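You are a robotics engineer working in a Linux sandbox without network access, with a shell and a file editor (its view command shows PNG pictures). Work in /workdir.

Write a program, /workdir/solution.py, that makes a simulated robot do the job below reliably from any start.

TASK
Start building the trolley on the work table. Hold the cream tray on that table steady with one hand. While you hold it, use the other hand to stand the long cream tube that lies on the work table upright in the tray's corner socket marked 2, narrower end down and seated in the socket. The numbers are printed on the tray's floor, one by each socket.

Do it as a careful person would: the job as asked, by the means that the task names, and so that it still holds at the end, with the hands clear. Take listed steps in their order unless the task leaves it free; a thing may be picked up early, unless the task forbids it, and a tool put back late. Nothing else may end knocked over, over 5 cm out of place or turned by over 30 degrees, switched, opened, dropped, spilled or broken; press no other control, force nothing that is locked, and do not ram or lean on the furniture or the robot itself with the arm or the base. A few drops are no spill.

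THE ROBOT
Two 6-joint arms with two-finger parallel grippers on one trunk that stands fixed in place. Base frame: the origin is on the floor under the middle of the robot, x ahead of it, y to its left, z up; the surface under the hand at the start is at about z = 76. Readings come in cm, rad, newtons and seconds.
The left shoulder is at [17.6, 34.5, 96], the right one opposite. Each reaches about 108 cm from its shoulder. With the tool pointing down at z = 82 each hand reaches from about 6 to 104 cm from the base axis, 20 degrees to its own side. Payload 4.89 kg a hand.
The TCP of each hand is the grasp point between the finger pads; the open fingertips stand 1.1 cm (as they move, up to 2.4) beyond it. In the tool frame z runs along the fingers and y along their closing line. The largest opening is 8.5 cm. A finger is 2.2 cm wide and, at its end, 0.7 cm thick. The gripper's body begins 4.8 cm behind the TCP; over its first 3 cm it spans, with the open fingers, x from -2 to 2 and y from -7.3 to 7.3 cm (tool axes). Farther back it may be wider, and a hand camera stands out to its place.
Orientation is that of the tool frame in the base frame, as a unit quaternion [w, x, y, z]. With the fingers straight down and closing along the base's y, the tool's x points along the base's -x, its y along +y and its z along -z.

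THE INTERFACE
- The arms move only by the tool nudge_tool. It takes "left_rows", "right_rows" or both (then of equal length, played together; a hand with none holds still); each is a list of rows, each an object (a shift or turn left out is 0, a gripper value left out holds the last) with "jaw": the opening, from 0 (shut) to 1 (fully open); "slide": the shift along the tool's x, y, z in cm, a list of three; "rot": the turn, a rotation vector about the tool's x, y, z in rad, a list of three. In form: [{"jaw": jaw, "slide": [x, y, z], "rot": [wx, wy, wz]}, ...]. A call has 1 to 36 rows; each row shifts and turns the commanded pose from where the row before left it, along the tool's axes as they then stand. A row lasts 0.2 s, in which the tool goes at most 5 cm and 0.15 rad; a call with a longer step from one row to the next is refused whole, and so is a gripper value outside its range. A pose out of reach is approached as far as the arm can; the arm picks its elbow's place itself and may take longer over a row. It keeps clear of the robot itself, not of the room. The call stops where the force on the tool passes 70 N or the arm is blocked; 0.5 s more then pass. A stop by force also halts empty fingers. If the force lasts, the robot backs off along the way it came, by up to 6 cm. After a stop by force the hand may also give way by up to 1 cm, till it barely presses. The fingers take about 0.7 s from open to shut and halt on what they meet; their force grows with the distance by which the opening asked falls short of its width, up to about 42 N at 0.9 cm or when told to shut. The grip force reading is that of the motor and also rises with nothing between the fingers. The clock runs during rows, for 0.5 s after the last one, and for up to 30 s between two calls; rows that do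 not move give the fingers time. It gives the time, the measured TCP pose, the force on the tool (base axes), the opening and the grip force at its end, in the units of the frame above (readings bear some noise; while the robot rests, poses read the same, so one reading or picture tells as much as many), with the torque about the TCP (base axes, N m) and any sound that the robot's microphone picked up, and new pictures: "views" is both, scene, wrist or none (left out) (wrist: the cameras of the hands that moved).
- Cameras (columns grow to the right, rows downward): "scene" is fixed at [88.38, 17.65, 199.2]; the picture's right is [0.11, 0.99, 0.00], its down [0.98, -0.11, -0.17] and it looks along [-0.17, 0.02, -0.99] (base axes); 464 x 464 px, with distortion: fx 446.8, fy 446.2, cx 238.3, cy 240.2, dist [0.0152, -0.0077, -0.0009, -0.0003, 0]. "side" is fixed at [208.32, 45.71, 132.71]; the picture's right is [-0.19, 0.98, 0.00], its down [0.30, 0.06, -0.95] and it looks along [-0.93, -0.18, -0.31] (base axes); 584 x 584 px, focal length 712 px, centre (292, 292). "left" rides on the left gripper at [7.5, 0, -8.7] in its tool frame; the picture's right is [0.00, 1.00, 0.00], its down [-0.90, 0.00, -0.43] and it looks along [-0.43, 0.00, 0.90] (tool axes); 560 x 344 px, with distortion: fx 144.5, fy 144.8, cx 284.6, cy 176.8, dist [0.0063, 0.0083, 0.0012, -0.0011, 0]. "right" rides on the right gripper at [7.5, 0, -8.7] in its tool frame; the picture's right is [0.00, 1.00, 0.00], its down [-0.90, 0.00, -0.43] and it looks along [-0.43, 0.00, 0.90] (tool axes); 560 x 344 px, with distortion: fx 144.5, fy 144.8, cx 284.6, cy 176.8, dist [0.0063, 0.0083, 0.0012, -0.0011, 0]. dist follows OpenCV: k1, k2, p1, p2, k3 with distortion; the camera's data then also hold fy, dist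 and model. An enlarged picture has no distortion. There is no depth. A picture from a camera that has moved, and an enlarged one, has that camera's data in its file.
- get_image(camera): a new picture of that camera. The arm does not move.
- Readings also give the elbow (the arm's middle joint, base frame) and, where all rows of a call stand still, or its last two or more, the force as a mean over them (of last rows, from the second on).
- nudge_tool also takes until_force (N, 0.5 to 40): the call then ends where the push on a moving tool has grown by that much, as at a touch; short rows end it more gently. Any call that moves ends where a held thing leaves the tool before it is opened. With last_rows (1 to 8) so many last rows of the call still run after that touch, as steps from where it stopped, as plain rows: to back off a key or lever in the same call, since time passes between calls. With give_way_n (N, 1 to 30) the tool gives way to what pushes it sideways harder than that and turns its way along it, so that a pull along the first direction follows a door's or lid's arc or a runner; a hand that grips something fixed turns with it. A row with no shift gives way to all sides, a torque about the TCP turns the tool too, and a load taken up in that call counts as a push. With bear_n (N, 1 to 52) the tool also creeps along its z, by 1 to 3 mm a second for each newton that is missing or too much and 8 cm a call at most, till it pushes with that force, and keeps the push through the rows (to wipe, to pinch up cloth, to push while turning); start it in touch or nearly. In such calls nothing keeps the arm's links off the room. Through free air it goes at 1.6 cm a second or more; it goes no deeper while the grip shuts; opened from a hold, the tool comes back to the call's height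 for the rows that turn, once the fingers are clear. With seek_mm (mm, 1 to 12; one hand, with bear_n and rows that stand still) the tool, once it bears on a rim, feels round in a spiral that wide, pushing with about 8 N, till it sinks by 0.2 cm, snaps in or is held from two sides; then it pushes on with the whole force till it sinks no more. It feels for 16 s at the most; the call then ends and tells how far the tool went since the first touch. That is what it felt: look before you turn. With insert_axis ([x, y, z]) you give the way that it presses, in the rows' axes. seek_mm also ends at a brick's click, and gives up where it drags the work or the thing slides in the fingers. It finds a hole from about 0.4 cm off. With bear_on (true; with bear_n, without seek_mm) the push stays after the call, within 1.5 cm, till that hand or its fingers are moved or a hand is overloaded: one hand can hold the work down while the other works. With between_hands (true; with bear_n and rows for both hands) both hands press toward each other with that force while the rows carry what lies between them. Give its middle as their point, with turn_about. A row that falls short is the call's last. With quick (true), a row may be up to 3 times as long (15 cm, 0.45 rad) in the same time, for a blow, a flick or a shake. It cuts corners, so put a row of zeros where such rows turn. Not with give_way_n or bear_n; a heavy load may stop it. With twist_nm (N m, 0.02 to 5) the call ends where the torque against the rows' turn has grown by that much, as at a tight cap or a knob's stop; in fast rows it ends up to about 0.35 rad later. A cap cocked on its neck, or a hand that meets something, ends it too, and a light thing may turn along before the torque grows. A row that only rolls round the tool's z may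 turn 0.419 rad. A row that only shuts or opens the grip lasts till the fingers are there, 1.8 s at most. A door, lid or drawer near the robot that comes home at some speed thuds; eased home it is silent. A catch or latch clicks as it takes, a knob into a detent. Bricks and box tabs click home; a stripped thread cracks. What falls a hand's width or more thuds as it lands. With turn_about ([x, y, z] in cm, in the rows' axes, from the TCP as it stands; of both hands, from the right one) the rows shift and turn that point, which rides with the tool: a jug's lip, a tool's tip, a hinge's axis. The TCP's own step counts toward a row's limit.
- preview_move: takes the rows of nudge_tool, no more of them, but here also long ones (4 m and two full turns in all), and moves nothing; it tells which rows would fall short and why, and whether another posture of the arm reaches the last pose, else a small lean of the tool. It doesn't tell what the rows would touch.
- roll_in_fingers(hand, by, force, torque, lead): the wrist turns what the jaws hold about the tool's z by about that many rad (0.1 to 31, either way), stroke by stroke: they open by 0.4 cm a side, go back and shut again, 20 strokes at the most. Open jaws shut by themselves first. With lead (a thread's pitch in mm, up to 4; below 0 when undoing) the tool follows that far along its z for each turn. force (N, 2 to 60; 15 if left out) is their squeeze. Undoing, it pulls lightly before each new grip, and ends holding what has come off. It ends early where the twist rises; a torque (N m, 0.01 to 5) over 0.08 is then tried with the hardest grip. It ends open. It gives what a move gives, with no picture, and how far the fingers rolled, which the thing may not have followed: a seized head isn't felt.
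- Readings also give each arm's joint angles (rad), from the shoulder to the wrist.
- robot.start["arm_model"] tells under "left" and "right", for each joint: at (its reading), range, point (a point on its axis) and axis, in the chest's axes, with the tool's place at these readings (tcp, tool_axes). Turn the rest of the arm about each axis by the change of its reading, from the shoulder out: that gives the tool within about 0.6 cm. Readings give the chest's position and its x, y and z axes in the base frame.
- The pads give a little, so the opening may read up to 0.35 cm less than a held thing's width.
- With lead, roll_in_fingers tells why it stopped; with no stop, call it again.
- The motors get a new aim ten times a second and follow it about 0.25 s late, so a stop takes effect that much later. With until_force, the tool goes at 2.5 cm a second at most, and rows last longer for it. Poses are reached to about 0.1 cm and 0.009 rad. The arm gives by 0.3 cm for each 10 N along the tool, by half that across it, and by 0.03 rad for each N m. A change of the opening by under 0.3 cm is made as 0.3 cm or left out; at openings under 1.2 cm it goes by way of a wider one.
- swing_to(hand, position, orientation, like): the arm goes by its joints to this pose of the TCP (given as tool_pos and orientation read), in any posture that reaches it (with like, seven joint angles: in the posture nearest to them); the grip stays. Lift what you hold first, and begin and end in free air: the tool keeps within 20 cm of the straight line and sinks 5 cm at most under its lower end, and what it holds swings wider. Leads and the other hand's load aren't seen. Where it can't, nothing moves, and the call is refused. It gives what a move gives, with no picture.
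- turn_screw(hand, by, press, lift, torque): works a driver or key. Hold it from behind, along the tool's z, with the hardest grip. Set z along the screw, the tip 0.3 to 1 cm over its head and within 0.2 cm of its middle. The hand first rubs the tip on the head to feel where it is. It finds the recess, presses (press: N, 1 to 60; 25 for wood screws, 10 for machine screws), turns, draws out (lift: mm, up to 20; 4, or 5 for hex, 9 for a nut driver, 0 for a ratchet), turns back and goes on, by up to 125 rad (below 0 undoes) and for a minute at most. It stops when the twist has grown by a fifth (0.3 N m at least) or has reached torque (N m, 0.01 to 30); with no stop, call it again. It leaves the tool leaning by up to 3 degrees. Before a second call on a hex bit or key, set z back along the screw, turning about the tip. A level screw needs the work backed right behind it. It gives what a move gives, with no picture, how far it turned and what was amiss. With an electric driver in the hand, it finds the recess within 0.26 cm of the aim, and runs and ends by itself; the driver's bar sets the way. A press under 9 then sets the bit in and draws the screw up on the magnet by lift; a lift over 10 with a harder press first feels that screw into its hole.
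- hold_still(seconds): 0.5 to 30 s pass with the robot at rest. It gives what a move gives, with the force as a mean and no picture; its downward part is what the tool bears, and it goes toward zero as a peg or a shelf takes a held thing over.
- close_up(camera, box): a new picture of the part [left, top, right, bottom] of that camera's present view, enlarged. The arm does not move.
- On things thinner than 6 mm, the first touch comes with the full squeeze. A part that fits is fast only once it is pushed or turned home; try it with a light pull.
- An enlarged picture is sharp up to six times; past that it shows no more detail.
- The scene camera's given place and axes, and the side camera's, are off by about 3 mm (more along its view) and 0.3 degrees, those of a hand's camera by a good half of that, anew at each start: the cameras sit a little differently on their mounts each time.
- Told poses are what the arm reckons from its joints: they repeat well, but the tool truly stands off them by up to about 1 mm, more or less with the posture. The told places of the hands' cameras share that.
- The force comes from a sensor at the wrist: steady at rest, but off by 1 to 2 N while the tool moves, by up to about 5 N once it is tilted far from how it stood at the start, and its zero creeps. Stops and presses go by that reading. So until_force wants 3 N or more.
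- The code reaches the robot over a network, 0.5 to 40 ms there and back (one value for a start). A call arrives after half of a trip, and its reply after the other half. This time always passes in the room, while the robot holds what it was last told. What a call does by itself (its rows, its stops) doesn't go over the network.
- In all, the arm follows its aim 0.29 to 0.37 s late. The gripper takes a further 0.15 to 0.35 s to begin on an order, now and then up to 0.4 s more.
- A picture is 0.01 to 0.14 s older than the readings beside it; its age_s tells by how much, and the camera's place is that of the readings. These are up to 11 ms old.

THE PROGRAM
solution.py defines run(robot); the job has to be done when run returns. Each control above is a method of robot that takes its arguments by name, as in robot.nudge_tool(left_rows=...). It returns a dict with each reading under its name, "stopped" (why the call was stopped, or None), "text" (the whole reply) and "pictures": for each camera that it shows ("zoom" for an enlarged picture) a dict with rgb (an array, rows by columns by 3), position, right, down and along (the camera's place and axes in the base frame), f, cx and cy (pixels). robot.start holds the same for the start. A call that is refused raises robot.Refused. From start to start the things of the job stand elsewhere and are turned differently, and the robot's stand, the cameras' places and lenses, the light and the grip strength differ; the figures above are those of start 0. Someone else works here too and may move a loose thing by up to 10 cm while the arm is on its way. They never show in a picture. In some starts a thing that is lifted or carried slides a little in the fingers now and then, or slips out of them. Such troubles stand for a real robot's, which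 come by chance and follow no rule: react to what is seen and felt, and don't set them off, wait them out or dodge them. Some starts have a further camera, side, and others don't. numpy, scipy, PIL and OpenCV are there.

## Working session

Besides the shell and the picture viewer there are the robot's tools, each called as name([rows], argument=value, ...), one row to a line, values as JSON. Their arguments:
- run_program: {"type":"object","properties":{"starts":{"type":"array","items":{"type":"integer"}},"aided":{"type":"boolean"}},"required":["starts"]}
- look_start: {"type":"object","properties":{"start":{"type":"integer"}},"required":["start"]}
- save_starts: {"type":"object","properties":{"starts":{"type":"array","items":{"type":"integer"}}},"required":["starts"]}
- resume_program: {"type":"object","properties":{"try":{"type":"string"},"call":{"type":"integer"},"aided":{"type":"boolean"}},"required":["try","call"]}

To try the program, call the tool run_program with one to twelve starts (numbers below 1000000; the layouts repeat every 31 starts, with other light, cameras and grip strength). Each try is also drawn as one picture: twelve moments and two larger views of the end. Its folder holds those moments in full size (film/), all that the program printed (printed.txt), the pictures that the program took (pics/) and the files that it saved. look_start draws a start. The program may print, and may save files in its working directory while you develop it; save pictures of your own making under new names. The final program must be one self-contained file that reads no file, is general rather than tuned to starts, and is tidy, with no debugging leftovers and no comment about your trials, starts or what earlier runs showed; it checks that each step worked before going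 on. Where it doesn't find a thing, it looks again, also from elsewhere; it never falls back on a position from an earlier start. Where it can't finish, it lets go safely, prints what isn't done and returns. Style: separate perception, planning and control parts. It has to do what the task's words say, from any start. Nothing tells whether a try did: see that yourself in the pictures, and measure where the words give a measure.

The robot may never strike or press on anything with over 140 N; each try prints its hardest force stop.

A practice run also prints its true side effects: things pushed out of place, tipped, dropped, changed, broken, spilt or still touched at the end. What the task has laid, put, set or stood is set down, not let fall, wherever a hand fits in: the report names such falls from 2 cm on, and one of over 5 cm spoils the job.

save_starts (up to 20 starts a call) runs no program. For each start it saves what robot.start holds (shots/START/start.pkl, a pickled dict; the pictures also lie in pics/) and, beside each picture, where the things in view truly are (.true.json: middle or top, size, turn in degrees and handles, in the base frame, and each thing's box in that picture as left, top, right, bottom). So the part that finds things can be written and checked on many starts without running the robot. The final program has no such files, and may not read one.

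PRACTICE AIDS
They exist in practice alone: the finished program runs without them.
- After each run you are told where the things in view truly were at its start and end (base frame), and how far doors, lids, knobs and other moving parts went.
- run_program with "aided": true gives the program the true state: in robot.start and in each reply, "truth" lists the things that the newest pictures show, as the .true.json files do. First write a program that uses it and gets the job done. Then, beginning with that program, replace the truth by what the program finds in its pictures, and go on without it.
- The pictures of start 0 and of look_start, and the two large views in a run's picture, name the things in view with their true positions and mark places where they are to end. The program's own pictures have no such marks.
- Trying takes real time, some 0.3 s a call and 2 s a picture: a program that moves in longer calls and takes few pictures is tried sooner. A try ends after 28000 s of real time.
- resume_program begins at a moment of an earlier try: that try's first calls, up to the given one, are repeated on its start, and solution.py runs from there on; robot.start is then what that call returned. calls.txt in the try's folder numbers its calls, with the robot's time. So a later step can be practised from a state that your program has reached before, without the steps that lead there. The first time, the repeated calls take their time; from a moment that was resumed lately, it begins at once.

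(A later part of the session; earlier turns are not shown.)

```bash
cd /workdir/dev; cat parts/20_perception* | head -450
```

```text
# ======================================================================================
# Perception
# ======================================================================================

CHART_CELL = 0.5
CHART_X, CHART_Y = np.arange(0, 150, CHART_CELL), np.arange(-100, 120, CHART_CELL)
FINGER_SLOPE = 0.09     # a hand camera sees its own gripper from this far down its picture
CLEAR_EDGE = 0.15       # a relative step in brightness or colour that is an edge beyond doubt
FAINT_EDGE = 0.035
CRISP = 0.15            # the mean miss, in pixels, of an outline on sharp edges
OPEN_GAP = 0.5          # a band this much darker than its sides is a gap
OPEN_BORE = 0.18        # a disc this much darker than its rim is an opening


@dataclass(frozen=True, eq=False)
class Lens:
    """Where a camera stands, and how it maps places to pixels."""
    pose: Pose
    focal: np.ndarray
    centre: np.ndarray
    distortion: np.ndarray
    size: np.ndarray
    on_hand: bool

    @staticmethod
    def of(picture, camera):
        axes = np.column_stack([picture[name] for name in ("right", "down", "along")])
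        return Lens(Pose(np.array(picture["position"]), axes),
                    np.array([picture["f"], picture.get("fy", picture["f"])]),
                    np.array([picture["cx"], picture["cy"]]) - 0.5,
                    np.array(picture.get("dist", np.zeros(5))),
                    np.array(picture["rgb"].shape[1::-1]), camera in HANDS)

    def project(self, points):
        """The pixels of points, and whether each one is in view."""
        local = (points - self.pose.place) @ self.pose.axes
        depth = np.maximum(local[..., 2], 1e-3)
        x, y = local[..., 0] / depth, local[..., 1] / depth
        r2 = x * x + y * y
        seen = (r2 < 5.0) & (local[..., 2] > 1.0) & (y < (FINGER_SLOPE if self.on_hand else np.inf))
        if self.distortion.any():
            k1, k2, p1, p2, k3 = self.distortion
            r2 = np.minimum(r2, 5.0)
            gain = 1 + r2 * (k1 + r2 * (k2 + r2 * k3))
            x, y = (x * gain + 2 * p1 * x * y + p2 * (r2 + 2 * x * x),
                    y * gain + 2 * p2 * x * y + p1 * (r2 + 2 * y * y))
        pixels = np.stack([x, y], -1) * self.focal + self.centre
        seen &= ((pixels > 2) & (pixels < self.size - 3)).all(-1)
        return np.clip(pixels, -1e4, 1e4), seen

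    def box(self, points, margin):
        """The part of the picture that holds the points in view and a margin, or None."""
        pixels, seen = self.project(points)
        if not seen.any():
            return None
        depths = ((points[seen] - self.pose.place) @ self.pose.axes)[:, 2:]
        pad = margin * self.focal / depths
        low = np.maximum((pixels[seen] - pad).min(0), 0)
        high = np.minimum((pixels[seen] + pad).max(0), self.size - 1)
        return [int(value) for value in (*low, *np.ceil(high))]


class View:
    """A picture as brightness and warmth (red less blue), with its lens."""

    def __init__(self, picture, camera):
        self.camera, self.lens = camera, Lens.of(picture, camera)
        rgb = picture["rgb"].astype(np.float32)
        self.channels = np.dstack([rgb.mean(2) + 8, rgb[..., 0] - rgb[..., 2]])

    @property
    def eye(self):
        return self.lens.pose.place

    def sample(self, pixels):
        """The channels at a two-dimensional array of pixels."""
        return cv2.remap(self.channels, pixels.astype(np.float32), None, cv2.INTER_LINEAR,
                         borderMode=cv2.BORDER_REPLICATE)

    def gradients(self, blur):
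        """Both channels' sharp slopes along both picture axes, as steps relative to the brightness."""
        blurred = [cv2.GaussianBlur(self.channels, (0, 0), size) for size in (blur, 3 * blur)]
        narrow, wide = (np.stack(np.gradient(image, axis=(1, 0)), -1) for image in blurred)
        sharpness = 1 - (np.linalg.norm(wide, axis=(2, 3), keepdims=True)
                         / (np.linalg.norm(narrow, axis=(2, 3), keepdims=True) + 1e-6))
        return narrow * np.maximum(sharpness, 0) * 4 * blur / blurred[1][..., :1, None]


# ---- Outlines: the edges that a thing shows to an eye, for any values of its unknowns -----

def circle(centre, radius, first, second, angles):
    """Points and tangents of circles in the plane of first and second."""
    cosine, sine = np.cos(angles)[..., None], np.sin(angles)[..., None]
    first, second = first[..., None, :], second[..., None, :]
    return (centre[..., None, :] + radius * (cosine * first + sine * second),
            cosine * second - sine * first)


def joined(parts):
    """One array of points and one of tangents from several pairs of them."""
    pairs = [np.broadcast_arrays(*part) for part in parts]
    return tuple(np.concatenate(arrays, -2) for arrays in zip(*pairs))


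class TubeOutline:
    """A tube near a guess. Unknowns: shifts along it, sideways and deep; turns in the last two."""

    BODY = np.linspace(SPIGOT_LENGTH + 0.3, TUBE_LENGTH - SPIGOT_LENGTH, 44)
    SPIGOT = np.linspace(0.25, SPIGOT_LENGTH - 0.6, 6)
    SIDES = ((BODY, TUBE_RADIUS), (SPIGOT, SPIGOT_RADIUS), (TUBE_LENGTH - SPIGOT, TUBE_RADIUS))
    ARC = np.linspace(-1.0, 1.0, 11)
    PARTS = np.repeat(["body", "spigot", "collar", "tip", "butt"],
                      [2 * len(stations) for stations, _ in SIDES] + 2 * [len(ARC)])

    def __init__(self, guess, deep, pivot=TUBE_LENGTH / 2):
        self.guess, self.pivot = guess, pivot
        sideways = unit(np.cross(deep, guess.heading))
        self.frame = np.array([guess.heading, sideways, np.cross(guess.heading, sideways)])

    def thing(self, values):
        heading = self.guess.heading + values[..., 3:] @ self.frame[1:]
        heading = heading / np.linalg.norm(heading, axis=-1, keepdims=True)
        pivot = self.guess.at(self.pivot) + values[..., :3] @ self.frame
        return Tube(pivot + self.pivot * heading, heading)

    def edges(self, values, eye):
        tube = self.thing(values)
        beyond = ((eye - tube.tip) * tube.heading).sum(-1, keepdims=True)
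        near = eye - tube.tip - beyond * tube.heading
        distance = np.linalg.norm(near, axis=-1, keepdims=True) + 1e-6
        near = near / distance
        side = np.cross(tube.heading, near)
        parts = []
        for stations, radius in self.SIDES:
            graze = np.minimum(radius / distance, 0.99)
            for sign in (1, -1):
                start = tube.tip + radius * (graze * near + sign * np.sqrt(1 - graze ** 2) * side)
                parts.append((start[..., None, :] - stations[:, None] * tube.heading[..., None, :],
                              tube.heading[..., None, :]))
        for end, radius, face_seen in ((tube.tip, SPIGOT_RADIUS, beyond > 0),
                                       (tube.at(TUBE_LENGTH), TUBE_RADIUS, beyond < -TUBE_LENGTH)):
            parts.append(circle(end, radius, np.where(face_seen, -near, near), side, self.ARC))
        return joined(parts)


class TrayOutline:
    """A tray near a guess. Unknowns: two shifts and a turn."""

    RING = np.linspace(0, 2 * np.pi, 20, endpoint=False)
    WALL = np.linspace(-0.82, 0.82, 32)
    PARTS = np.repeat(["ring", "wall"], [4 * len(RING), 4 * len(WALL)])

    def __init__(self, guess):
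        self.guess = guess

    def thing(self, values):
        return self.guess.moved(values[:2], values[2])

    def edges(self, values, eye):
        middle = self.guess.middle + values[..., :2] @ np.eye(3)[:2]
        yaw = self.guess.yaw + values[..., 2]
        x = np.stack([np.cos(yaw), np.sin(yaw), 0 * yaw], -1)
        y = np.cross(UP, x)
        parts = [circle(middle + a * x + b * y, MOUTH_RADIUS, x, y, self.RING)
                 for a, b in Tray.CORNER_SIGNS * SOCKET_GRID]
        for out, along, (reach, span) in ((x, y, SOCKET_GRID), (-x, y, SOCKET_GRID),
                                          (y, x, SOCKET_GRID[::-1]), (-y, x, SOCKET_GRID[::-1])):
            face = middle + (reach + WALL_OUTSIDE) * out
            face_seen = ((eye - face) * out).sum(-1, keepdims=True) > 0
            face = face - np.where(face_seen, RIM_Z - TABLE_Z - 0.3, 0.7) * UP
            parts.append((face[..., None, :] + span * self.WALL[:, None] * along[..., None, :],
                          along[..., None, :]))
        return joined(parts)


class MouthOutline:
    """A socket's chamfered mouth near a guess. Unknowns: shifts across and along the sight line."""

    RING = np.linspace(0, 2 * np.pi, 60, endpoint=False)
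    FAR_SIDE = np.linspace(-1.5, 1.5, 30)
    PARTS = np.repeat(["ring", "bore"], [len(RING), len(FAR_SIDE)])

    def __init__(self, guess, eye):
        self.guess = guess
        self.away = level(azimuth(guess - eye))
        self.sideways = np.cross(UP, self.away)
        self.frame = np.array([self.away, self.sideways, unit(guess - eye)])

    def thing(self, values):
        return self.guess + values @ self.frame

    def edges(self, values, eye):
        centre = self.thing(values)
        return joined([circle(centre, MOUTH_RADIUS, self.away, self.sideways, self.RING),
                       circle(centre - CHAMFER * UP, MOUTH_RADIUS - CHAMFER, self.away,
                              self.sideways, self.FAR_SIDE)])


# ---- Fitting outlines to the edges in pictures --------------------------------------------

@dataclass(frozen=True, eq=False)
class Fit:
    """A fitted thing, which points of its outline were in view, and how far each missed an edge."""
    thing: object
    parts: np.ndarray
    seen: np.ndarray
    misses: np.ndarray

    def _misses(self, parts):
        """The misses of these parts' points in view; with no part named, of all."""
        return self.misses[self.seen & np.isin(self.parts, parts or self.parts)]

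    def count(self, *parts):
        return int((self._misses(parts) < 1.2).sum())

    def share(self, *parts):
        return self.count(*parts) / max(1, len(self._misses(parts)))

    def error(self, *parts):
        """The mean miss in pixels, a point with no edge counting as two."""
        misses = np.minimum(self._misses(parts), 2.0)
        return float(misses.mean()) if len(misses) else 2.0


def edges_in(view, outline, values):
    """An outline's pixels, its normals there, and which of them are in view."""
    points, tangents = outline.edges(values, view.eye)
    pixels, seen = view.lens.project(points)
    along = view.lens.project(points + 0.02 * tangents)[0] - pixels
    along /= np.linalg.norm(along, axis=-1, keepdims=True) + 1e-9
    return pixels, along[..., ::-1] * [1, -1], seen


def grid_of(*spans):
    """All combinations of values within +-reach, for pairs of reach and step."""
    return np.array(list(itertools.product(
        *(np.arange(-round(reach / step), round(reach / step) + 1) * step for reach, step in spans))))


def scan(view, outline, candidates, blur):
    """How well each candidate's outline lies on edges; a part counts by the root of its size."""
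    gradients = view.gradients(blur)
    parts = [outline.PARTS == name for name in np.unique(outline.PARTS)]
    scores = []
    for some in np.array_split(candidates, len(candidates) // 2000 + 1):
        pixels, normals, seen = edges_in(view, outline, some)
        columns, rows = np.moveaxis(np.rint(pixels * seen[..., None]).astype(int), -1, 0)
        steps = np.linalg.norm((gradients[rows, columns] * normals[..., None, :]).sum(-1), axis=-1)
        steps = np.tanh(steps / CLEAR_EDGE) * seen
        scores.append(sum(np.sqrt(part.sum()) * steps[:, part].sum(1)
                          / np.maximum(seen[:, part].sum(1), 0.3 * part.sum()) for part in parts))
    return np.concatenate(scores)


def nearest_edges(view, pixels, normals, reach):
    """For each pixel, how far along its normal the likeliest edge lies, and its height."""
    offsets = np.arange(-reach - 7, reach + 7.1, 0.5)
    line = pixels[:, None] + offsets[:, None] * normals[:, None]
    along = normals[:, None, ::-1] * [1, -1]
    profile = np.mean([view.sample(line + k * along) for k in (-2, -1, 0, 1, 2)], axis=0)
    narrow, wide = (np.linalg.norm(ndimage.gaussian_filter1d(profile, blur, axis=1, order=1), axis=-1)
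                    for blur in (2.0, 6.0))
    steps = 8.5 * np.maximum(narrow - wide, 0) / profile[..., 0].mean(1, keepdims=True)
    peaks = ((steps >= np.roll(steps, 1, 1)) & (steps > np.roll(steps, -1, 1)) & (abs(offsets) <= reach)
             & (steps > 0.3 * ndimage.maximum_filter1d(steps, 17, axis=1)))
    best = np.argmax(peaks * steps * np.exp(-(offsets / reach) ** 2), axis=1)
    rows = np.arange(len(best))
    before, top, after = (steps[rows, best + k] for k in (-1, 0, 1))
    between = 0.25 * (before - after) / np.minimum(before - 2 * top + after, -1e-9)
    return offsets[best] + np.clip(between, -0.25, 0.25), top * peaks[rows, best]


def refine(view, outline, start, spreads, reach=5.0, hidden=None):
    """Draws an outline onto the edges near it; spreads tell how well each unknown is known."""
    values = start = np.zeros(len(spreads)) + start
    for width in (reach, max(0.6 * reach, 2.0), 2.0, 2.0):
        pixels, normals, seen = edges_in(view, outline, values)
        if hidden:
            seen &= ~hidden(outline.edges(values, view.eye)[0], view.eye)
        offsets, steps = nearest_edges(view, pixels, normals, width)
        weights = seen * (steps > FAINT_EDGE) * np.sqrt(np.minimum(steps / CLEAR_EDGE, 1))

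        def misses(trial):
            moved = view.lens.project(outline.edges(trial, view.eye)[0])[0]
            return ((moved - pixels) * normals).sum(1) - offsets

        def residuals(trial):
            miss = misses(trial) / (0.3 * width)
            pulls = weights * 0.3 * width * np.sign(miss) * np.sqrt(np.log1p(miss ** 2))
            return np.r_[pulls, (trial - start) / spreads]

        values = least_squares(residuals, values, x_scale=spreads, max_nfev=12).x
    return Fit(outline.thing(values), outline.PARTS, seen,
               np.where(weights > 0, abs(misses(values)), np.inf))


def search(view, outline, spans, spreads, blur=2.0, hidden=None):
    """The best fit of an outline within spans of its guess."""
    candidates = grid_of(*spans)
    start = candidates[np.argmax(scan(view, outline, candidates, blur))]
    return refine(view, outline, start, spreads, 2.5 * blur, hidden)


# ---- The table as seen from above ---------------------------------------------------------

def box_kernel(length, width, angle, offset=0.0, reach=36.0):
    """The chart cells of a turned rectangle, set off sideways from the kernel's middle."""
    steps = np.arange(-reach, reach + 0.01, CHART_CELL)
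    x, y = np.meshgrid(steps, steps, indexing="ij")
    along, across = x * np.cos(angle) + y * np.sin(angle), y * np.cos(angle) - x * np.sin(angle)
    inside = (np.clip((length / 2 - abs(along)) / CHART_CELL + 0.5, 0, 1)
              * np.clip((width / 2 - abs(across - offset)) / CHART_CELL + 0.5, 0, 1))
    return inside.astype(np.float32)


def mean_over(image, kernel):
    return cv2.filter2D(image.astype(np.float32), -1, kernel / kernel.sum(),
                        borderType=cv2.BORDER_CONSTANT)


class Chart:
    """A view laid out on a level plane, with colours taken relative to the table's."""

    def __init__(self, view, height):
        x, y = np.meshgrid(CHART_X, CHART_Y, indexing="ij")
        self.eye, self.places = view.eye, np.dstack([x, y, np.full_like(x, height)])
        pixels, self.seen = view.lens.project(self.places)
        self.seen &= np.linalg.norm(self.places - view.eye, axis=-1) < 2.6 * (view.eye[2] - height)
        brightness, warmth = np.moveaxis(view.sample(pixels), -1, 0)
        channels = np.dstack([np.log(brightness), warmth / brightness])
        known = channels[self.seen] if self.seen.any() else channels[0]
        light = known[known[:, 0] >= np.percentile(known[:, 0], 70) - 0.5]
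        grey = np.percentile(light[:, 1], 35)
        table = np.median(light[abs(light[:, 1] - grey) < 0.06], axis=0)
        self.lightness, self.warmth = np.moveaxis(channels - table, -1, 0)
        self.cream = (np.clip((self.warmth - 0.07) / 0.08, 0, 1) * (self.warmth < 0.5)
                      * (self.lightness > -0.45) * self.seen)
        self.bare = (abs(self.warmth) < 0.1) & (abs(self.lightness) < 0.55) & self.seen

    def rough_tray(self):
        """The tray's likeliest place and turn, and the share of its outline that agrees."""
        length, width = 2 * (np.add(SOCKET_GRID, WALL_OUTSIDE))
        other = self.bare & (self.cream < 0.2)
        best = (-np.inf, None)
        for yaw in np.radians(np.arange(0, 180, 2.5)):
            whole = box_kernel(length, width, yaw)
            border = whole - box_kernel(length - 8, width - 8, yaw)
            around = box_kernel(length + 11, width + 11, yaw, reach=42) - box_kernel(
                length + 3, width + 3, yaw, reach=42)
            score = mean_over(self.cream - other, border) - mean_over(self.cream, around)
            cell = np.unravel_index(score.argmax(), score.shape)
            if score[cell] > best[0]:
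                best = (score[cell], Tray(np.r_[self.places[cell][:2], RIM_Z], yaw))
        return best[1], best[0]

    def rough_tubes(self, tray):
        """The likeliest places of a lying tube, best first; either end may be the tip."""
        on_rim = on_sight_line(self.eye, self.places, RIM_Z)
        off_walls = abs(tray.distance_outside(on_rim) + WALL_OUTSIDE / 2) > 1.2
        tone = np.minimum(self.lightness, 0.9) + 1.5 * self.warmth
        best, angles = np.full(tone.shape, -np.inf), np.zeros(tone.shape)
        for angle in np.radians(np.arange(0, 180, 3)):
            core = mean_over(tone, box_kernel(3, 2.0, angle, reach=4))
            flanks = [mean_over(tone, box_kernel(3, 0.8, angle, k, reach=4)) for k in (-2.5, 2.5)]
            ridge = np.clip((core - np.maximum(*flanks)) / 0.12, -0.3, 1) * self.cream * off_walls
            score = (mean_over(ridge, box_kernel(TUBE_LENGTH, 1, angle, reach=22))
                     - 0.5 * mean_over(ridge, box_kernel(TUBE_LENGTH + 8, 1, angle, reach=22)))
            angles[score > best] = angle
            best = np.maximum(best, score)
        peaks = np.argwhere((best == ndimage.maximum_filter(best, 13)) & (best > 0.12))
        cells = sorted(map(tuple, peaks), key=lambda cell: -best[cell])[:5]
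        return [lying_tube(self.places[cell], angles[cell]) for cell in cells]

    def room(self, tube):
        """For each cell, how far the table around it is bare, the tube not counting."""
        places = self.places.reshape(-1, 3)
        near = segment_distances(places, places, tube.tip[None], tube.at(TUBE_LENGTH)[None])
        free = self.bare | (near.reshape(self.bare.shape) < TUBE_RADIUS + 2.0)
        blocked = ndimage.binary_opening(~free, np.ones((2, 2)))
        return Room(ndimage.distance_transform_edt(~blocked) * CHART_CELL)


@dataclass(frozen=True, eq=False)
class Room:
    """How much bare table there is around each place."""
    distances: np.ndarray

    def around(self, points):
        cells = np.rint((points[..., :2] - (CHART_X[0], CHART_Y[0])) / CHART_CELL).astype(int)
        cells = np.clip(cells, 0, np.array(self.distances.shape) - 1)
        return self.distances[cells[..., 0], cells[..., 1]]


# ---- The numbers by the sockets -----------------------------------------------------------

DIGIT_INSET = 3.35      # from the socket, along both walls
DIGIT_SCALE = 16        # pixels per cm
DIGIT_STROKES = {
    1: [(-.55, .5), (0, .78), (0, -.75), (-.55, -.75), (.55, -.75)],
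    2: [(-.42, .42), (-.3, .68), (0, .76), (.33, .66), (.43, .4), (.3, .1), (-.3, -.42),
        (-.48, -.73), (.55, -.73)],
    3: [(-.42, .45), (-.27, .7), (0, .76), (.33, .66), (.42, .4), (.27, .12), (-.1, .03),
        (.3, -.08), (.46, -.38), (.33, -.68), (0, -.76), (-.3, -.7), (-.46, -.42)],
    4: [(.3, -.8), (.3, .78), (.2, .78), (-.55, -.38), (.62, -.38)]}


def digit_template(digit):
    canvas = np.zeros((8 * 36, 8 * 28), np.uint8)
    line = np.array(DIGIT_STROKES[digit]) * [1, -1] * 8 * DIGIT_SCALE + [8 * 14, 8 * 18]
    cv2.polylines(canvas, [line.astype(np.int32)], False, 255, round(0.3 * 8 * DIGIT_SCALE))
    small = cv2.resize(canvas, (28, 36), interpolation=cv2.INTER_AREA).astype(np.float32)
    return cv2.GaussianBlur(small, (0, 0), 1.0)


def digit_scores(view, tray, corner):
    """How well each digit, upright and upside down, matches the floor by one socket."""
    steps = np.arange(-1.8, 1.8, 1 / DIGIT_SCALE)
    x, y = np.meshgrid(steps, -steps)
    middle = Tray.CORNER_SIGNS[corner] * np.subtract(SOCKET_GRID, DIGIT_INSET)
    pixels, seen = view.lens.project(
        tray.outward(np.dstack([x + middle[0], y + middle[1], np.full_like(x, FLOOR_Z - RIM_Z)])))
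    if seen.mean() < 0.9:
        return np.zeros((2, len(DIGIT_STROKES)))
    patch = np.log(view.sample(pixels)[..., 0])
    ink = cv2.morphologyEx(patch, cv2.MORPH_BLACKHAT, np.ones((13, 13), np.uint8))
    return np.array([[cv2.matchTemplate(turned, digit_template(digit), cv2.TM_CCOEFF_NORMED).max()
                      for digit in DIGIT_STROKES] for turned in (ink, ink[::-1, ::-1].copy())])


def wanted_corner(scores):
    """The corner whose number is the wanted one, from scores by corner, turn and digit; or None."""
    evidence = np.maximum(scores - 0.55, 0)
    totals = np.zeros(4)
    for turn, digits in itertools.product((0, 1), itertools.permutations(DIGIT_STROKES)):
        corner = digits.index(WANTED_SOCKET)
        total = sum(evidence[k, turn, digit - 1] for k, digit in enumerate(digits))
        totals[corner] = max(totals[corner], total)
    second, first = np.sort(totals)[-2:]
    return int(totals.argmax()) if first - second > 0.15 else None


# ---- Finding and measuring the things -----------------------------------------------------

def shows_sides(fit):
    return fit.count("body") >= 12 and fit.share("body") > 0.7


def shows_tube(fit, ends=("tip", "butt", "spigot")):
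    """Whether a fit has the tube's sides and at least one of these parts at its ends."""
```

```bash
cd /workdir/dev; cat parts/20_perception* | tail -n +447; cat parts/40_control*
```

```text
def shows_tube(fit, ends=("tip", "butt", "spigot")):
    """Whether a fit has the tube's sides and at least one of these parts at its ends."""
    return shows_sides(fit) and any(
        fit.count(end) >= 5 and fit.share(end) > (0.8 if end == "spigot" else 0.5) for end in ends)


def resting_in_sight(tray, seen, eye):
    """The tube that looks like the seen one from this eye, and rests on what lies under it."""
    tube = seen
    for _ in range(3):
        resting = tray.resting(tube)
        tip, butt = (on_sight_line(eye, seen.at(end), resting.at(end)[2]) for end in (0, TUBE_LENGTH))
        tube = Tube((tip + butt + TUBE_LENGTH * unit(tip - butt)) / 2, unit(tip - butt))
    return tray.resting(tube)


def right_way_round(view, tube):
    """The tube or its reverse, whichever has its ends' widths as in the picture; or None."""
    fits = [refine(view, TubeOutline(guess, UP), 0, [1, 1, 1, 0.03, 0.005])
            for guess in (tube, tube.flipped())]
    errors = [fit.error("spigot", "collar") for fit in fits]
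    better = fits[np.argmin(errors)]
    return better.thing if max(errors) > 1.5 * min(errors) + 0.1 and better.share() > 0.83 else None


def wall_shift(view, tray, place):
    """The shift that puts the wall nearest to a place where the cream colour ends; or None."""
    local = ((place - tray.middle) @ tray.axes)[:2]
    axis = np.argmax(abs(local) - SOCKET_GRID)
    outward = np.sign(local[axis]) * tray.axes[:, axis]
    offsets = np.linspace(-3.0, 3.0, 121)
    across = tray.middle + (SOCKET_GRID[axis] + WALL_OUTSIDE + offsets[:, None]) * outward
    along = np.linspace(-0.8, 0.8, 60)[:, None] * SOCKET_GRID[1 - axis] * tray.axes[:, 1 - axis]
    pixels, seen = view.lens.project(across[:, None] + along)
    if seen.all(0).sum() < 8:
        return None
    brightness, warmth = np.moveaxis(view.sample(pixels[:, seen.all(0)]), -1, 0)
    profile = np.median(warmth / brightness, axis=1)
    edge = ndimage.gaussian_filter1d(profile, 2, order=1).argmin()
    is_clear = abs(offsets[edge]) < 2.3 and profile[edge - 8] - profile[edge + 8] > 0.13
    return offsets[edge] * outward if is_clear else None


def gap_darkness(view, mouth):
    """How dark the band between the tube's shoulder and the socket's rim is; faint once seated."""
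    near = level(azimuth(view.eye - mouth))
    heights = np.arange(-1.5, 1.5, 0.025)[:, None]
    points = circle(mouth + heights * UP, TUBE_RADIUS, near, np.cross(UP, near),
                    np.linspace(-1.35, 1.35, 55))[0]
    unrolled = cv2.GaussianBlur(np.log(view.sample(view.lens.project(points)[0])[..., 0]), (0, 0), 1)
    dark = cv2.morphologyEx(unrolled, cv2.MORPH_BLACKHAT, np.ones((31, 1), np.uint8))
    return float(np.percentile(dark[20:-20].max(0), 90))


def bore_darkness(view, top):
    """How much darker than its rim a standing tube's bore is all round, if it ends near this place."""
    centres = top + grid_of((2.0, 0.05), (2.0, 0.05), (0, 1))
    angles = np.linspace(0, 2 * np.pi, 24, endpoint=False)
    rim, bore = (view.sample(view.lens.project(circle(centres, radius, *np.eye(3)[:2], angles)[0])[0])
                 for radius in (TUBE_RADIUS - 0.1, TUBE_RADIUS - 0.35))
    return float(np.percentile(np.log(rim[..., 0] / bore[..., 0]), 10, axis=1).max())


class Eyes:
    """Takes pictures, and finds and measures the things in them."""

    def __init__(self, robot, pose_of):
        self.robot, self.pose_of = robot, pose_of
        self.lenses = {camera: Lens.of(picture, camera)
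                       for camera, picture in robot.start["pictures"].items()}
        self.mounts = {hand: pose_of(hand).inverse() @ self.lenses[hand].pose for hand in HANDS}

    def lens(self, camera):
        if camera in HANDS:
            return replace(self.lenses[camera], pose=self.pose_of(camera) @ self.mounts[camera])
        return self.lenses[camera]

    def look(self, camera):
        return View(self.robot.get_image(camera=camera)["pictures"][camera], camera)

    def close_up(self, camera, points, margin):
        """An enlarged view of those points that the camera sees, or else its whole view."""
        box = self.lens(camera).box(points, margin)
        if box is None:
            return self.look(camera)
        return View(self.robot.close_up(camera=camera, box=box)["pictures"]["zoom"], camera)

    def find_tray(self, view, known):
        """The tray with its wanted corner, or None. A known tray that hasn't moved isn't read anew."""
        rough, agreement = Chart(view, RIM_Z - 1).rough_tray()
        if agreement < 0.35:
            return None
        camera = view.camera
        view = self.close_up(camera, np.vstack([rough.corners, rough.middle]), 4.0)
        fit = search(view, TrayOutline(rough), [(1.2, 0.2), (1.2, 0.2), (0.035, 0.007)], [1, 1, 0.03])
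        if fit.count("ring") < 20 or fit.share() < 0.45:
            return None
        tray = fit.thing
        for same in (tray, tray.moved((0, 0), np.pi)):
            if known and same.distance_to(known) < 3.0:
                return replace(same, wanted=known.wanted)
        scores = np.array([digit_scores(view, tray, corner) for corner in range(4)])
        for corner in range(4):
            if wanted_corner(scores) is None:
                near = self.close_up(camera, tray.corners[corner, None], 8.0)
                scores[corner] = digit_scores(near, tray, corner)
        wanted = wanted_corner(scores)
        return None if wanted is None else replace(tray, wanted=wanted)

    def find_tube(self, view, tray):
        """The lying tube and the room on the table, or None."""
        chart = Chart(view, TABLE_Z + TUBE_RADIUS)
        for rough in chart.rough_tubes(tray):
            guess = resting_in_sight(tray, rough, view.eye)
            near = self.close_up(view.camera, guess.points(), 5.5)
            sides = search(near, TubeOutline(guess, UP),
                           [(3, 0.3), (1.8, 0.15), (0, 1), (0.08, 0.01), (0, 1)],
                           [1, 1, 0.3, 0.03, 0.01])
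            tilt = 0.25 * (tray.distance_outside(guess.points()).min() < 0)
            fit = search(near, TubeOutline(sides.thing, guess.middle - view.eye),
                         [(4.5, 0.15), (0.15, 0.15), (0, 1), (0, 1), (tilt, 0.025)],
                         [1, 1, 0.3, 0.03, 0.01])
            tube = right_way_round(near, fit.thing) if shows_tube(fit) else None
            if tube:
                return resting_in_sight(tray, tube, view.eye), chart.room(tube)
        return None

    def tube_under(self, hand, guess, tray, with_ends):
        """The lying tube as the hand's camera sees it near a guess, or None.

        Unless an end is asked for, near, and well in view, only the sides are measured.
        """
        lens, beyond_ends = self.lens(hand), guess.at(np.array([[-3.0], [TUBE_LENGTH + 3.0]]))
        near = np.linalg.norm(beyond_ends - self.pose_of(hand).place, axis=1) < 23
        with_ends = with_ends and (lens.project(beyond_ends)[1] & near).any()
        fit = search(self.close_up(hand, guess.points(), 4.0), TubeOutline(guess, UP),
                     [(2 * with_ends, 0.15), (1.8, 0.15), (1, 0.5), (0.03, 0.015), (0, 1)],
                     [1 if with_ends else 0.05, 1, 0.7, 0.03, 0.03])
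        ends_agree = shows_tube(fit) and (fit.error("spigot", "collar") < 1.0)
        if not (ends_agree if with_ends else shows_sides(fit)):
            return None
        resting = tray.resting(fit.thing)
        return resting if resting.distance_to(fit.thing) < 1.2 else fit.thing

    def tube_in(self, hand, guess):
        """The held tube in the tool's frame, wherever it has slid from a guess; or None."""
        pose = self.pose_of(hand)

        def gripped(tube):
            return TubeOutline(tube, pose.axes[:, 2], (tube.tip - pose.place) @ tube.heading)

        before = guess.carried_by(pose)
        close = [(0.6, 0.1), (0.2, 0.1), (0.8, 0.2), (0, 1), (0.08, 0.02)]
        far = [(7, 0.2), (0.2, 0.2), (1.6, 0.4), (0, 1), (0.45, 0.045)]
        spreads = [2, 0.3, 1, 0.03, 0.2]
        view = self.close_up(hand, before.points(), 3.0)
        fit = search(view, gripped(before), close, spreads)
        if not shows_tube(fit) or fit.share() < 0.85:
            rough = search(self.look(hand), gripped(before), far, spreads, 1.3).thing
            view = self.close_up(hand, rough.points(), 3.0)
            fit = search(view, gripped(rough), close, spreads)
        ends = ["tip", "spigot"] if fit.share("body") > 0.85 else ["tip"]
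        if not (view.lens.project(fit.thing.tip)[1] and shows_tube(fit, ends)):
            return None
        if fit.error("body", "spigot") > CRISP:
            # The glossy sides mirror a bright background, so the tube looks too thin and too far.
            # Where a swing about the grip explains the tip's place, that is believed instead.
            swung = search(view, gripped(before), [(0, 1), (0.2, 0.1), (0, 1), (0, 1), (0.4, 0.004)],
                           [0.01, 0.3, 0.01, 0.03, 0.2])
            if swung.share("tip") > 0.7 and np.linalg.norm(swung.thing.tip - fit.thing.tip) < 1.4:
                fit = swung
        return fit.thing.seen_from(pose)

    def tray_under(self, hand, guess):
        """The tray, set right across the wall that the hand's camera sees under it; or None."""
        shift = wall_shift(self.look(hand), guess, self.pose_of(hand).place)
        return None if shift is None else guess.moved(shift)

    def mouth_and_tip(self, hand, socket, held):
        """The socket's mouth (or None), and whether the held tube's tip is where it should be."""
        tube = held.carried_by(self.pose_of(hand))
        view = self.close_up(hand, np.array([socket, tube.tip]), 3.0)

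        def behind_tube(points, eye):
            sight = np.broadcast_to(eye, points.shape)
            ends = tube.at(TUBE_RADIUS - 0.2)[None], tube.at(TUBE_LENGTH)[None]
            return segment_distances(sight, points, *ends)[:, 0] < TUBE_RADIUS + 0.5

        mouth = search(view, MouthOutline(socket, view.eye), [(1.5, 0.05), (1.5, 0.05), (0.6, 0.3)],
                       [1, 1, 0.5], 1.5, behind_tube)
        tip = refine(view, TubeOutline(tube, tube.tip - view.eye, 0.0), 0,
                     [0.03, 0.03, 0.003, 0.001, 0.001], 3.0)
        is_mouth = mouth.count("ring") >= 20 and mouth.share() > 0.6
        return mouth.thing if is_mouth else None, tip.share("tip") > 0.6

    def is_seated(self, hand, mouth):
        """Whether the hand's camera sees no gap between the tube's shoulder and the rim."""
        return gap_darkness(self.close_up(hand, mouth[None], 3.0), mouth) < OPEN_GAP

    def is_standing(self, tube):
        """Whether the fixed camera sees this upright tube: its open upper end, or else its sides."""
        view = self.close_up("scene", tube.points(), 4.0)
        if bore_darkness(view, tube.at(TUBE_LENGTH)) > OPEN_BORE:
            return True
        fit = search(view, TubeOutline(tube, level(azimuth(tube.tip - view.eye))),
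                     [(0, 1), (1.6, 0.1), (1.6, 0.1), (0, 1), (0, 1)], [0.1, 1, 1, 0.01, 0.01])
        return fit.count("body") >= 20 and fit.share("body", "collar", "butt") > 0.7
# ======================================================================================
# Control
# ======================================================================================

MAX_ROWS = 36


class Driver:
    """Turns poses into calls of the robot and keeps its newest readings."""

    def __init__(self, robot):
        self.robot = robot
        self.readings = robot.start

    def pose(self, hand):
        w, x, y, z = self.readings[f"{hand}_orientation"]
        return Pose(np.array(self.readings[f"{hand}_tool_pos"]),
                    Rotation.from_quat([x, y, z, w]).as_matrix())

    def joints(self, hand):
        return np.array(self.readings[f"{hand}_joint angles"])[REAL_JOINTS]

    def opening(self, hand):
        return self.readings[f"{hand}_grip_width"]

    def force(self, hand):
        return np.array(self.readings[f"{hand}_wrist_force"])

    def _nudge(self, **arguments):
        self.readings = self.robot.nudge_tool(**arguments)
        return self.readings["stopped"]

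    def _rows(self, hand, poses):
        steps = (a.step_to(b) for a, b in zip([self.pose(hand), *poses], poses))
        return [{"slide": shift.tolist(), "rot": turn.tolist()} for shift, turn in steps]

    def follow(self, paths, **options):
        """Runs each hand through its poses; gives the reason if that was stopped."""
        for first in range(0, max(map(len, paths.values())), MAX_ROWS):
            rows = {f"{hand}_rows": self._rows(hand, poses[first:first + MAX_ROWS])
                    for hand, poses in paths.items() if len(poses) > first}
            count = max(map(len, rows.values()))
            stopped = self._nudge(**{name: some + [{}] * (count - len(some))
                                     for name, some in rows.items()}, **options)
            if stopped:
                return stopped
        return None

    def straight(self, hand, goal, stride=1.5, **options):
        return self.follow({hand: self.pose(hand).line_to(goal, stride)}, **options)

    def set_jaws(self, hand, opening):
        self._nudge(**{f"{hand}_rows": [{"jaw": opening / FULL_OPENING}, {}, {}]})

    def rest(self, seconds=0.5):
        self.readings = self.robot.hold_still(seconds=seconds)
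```

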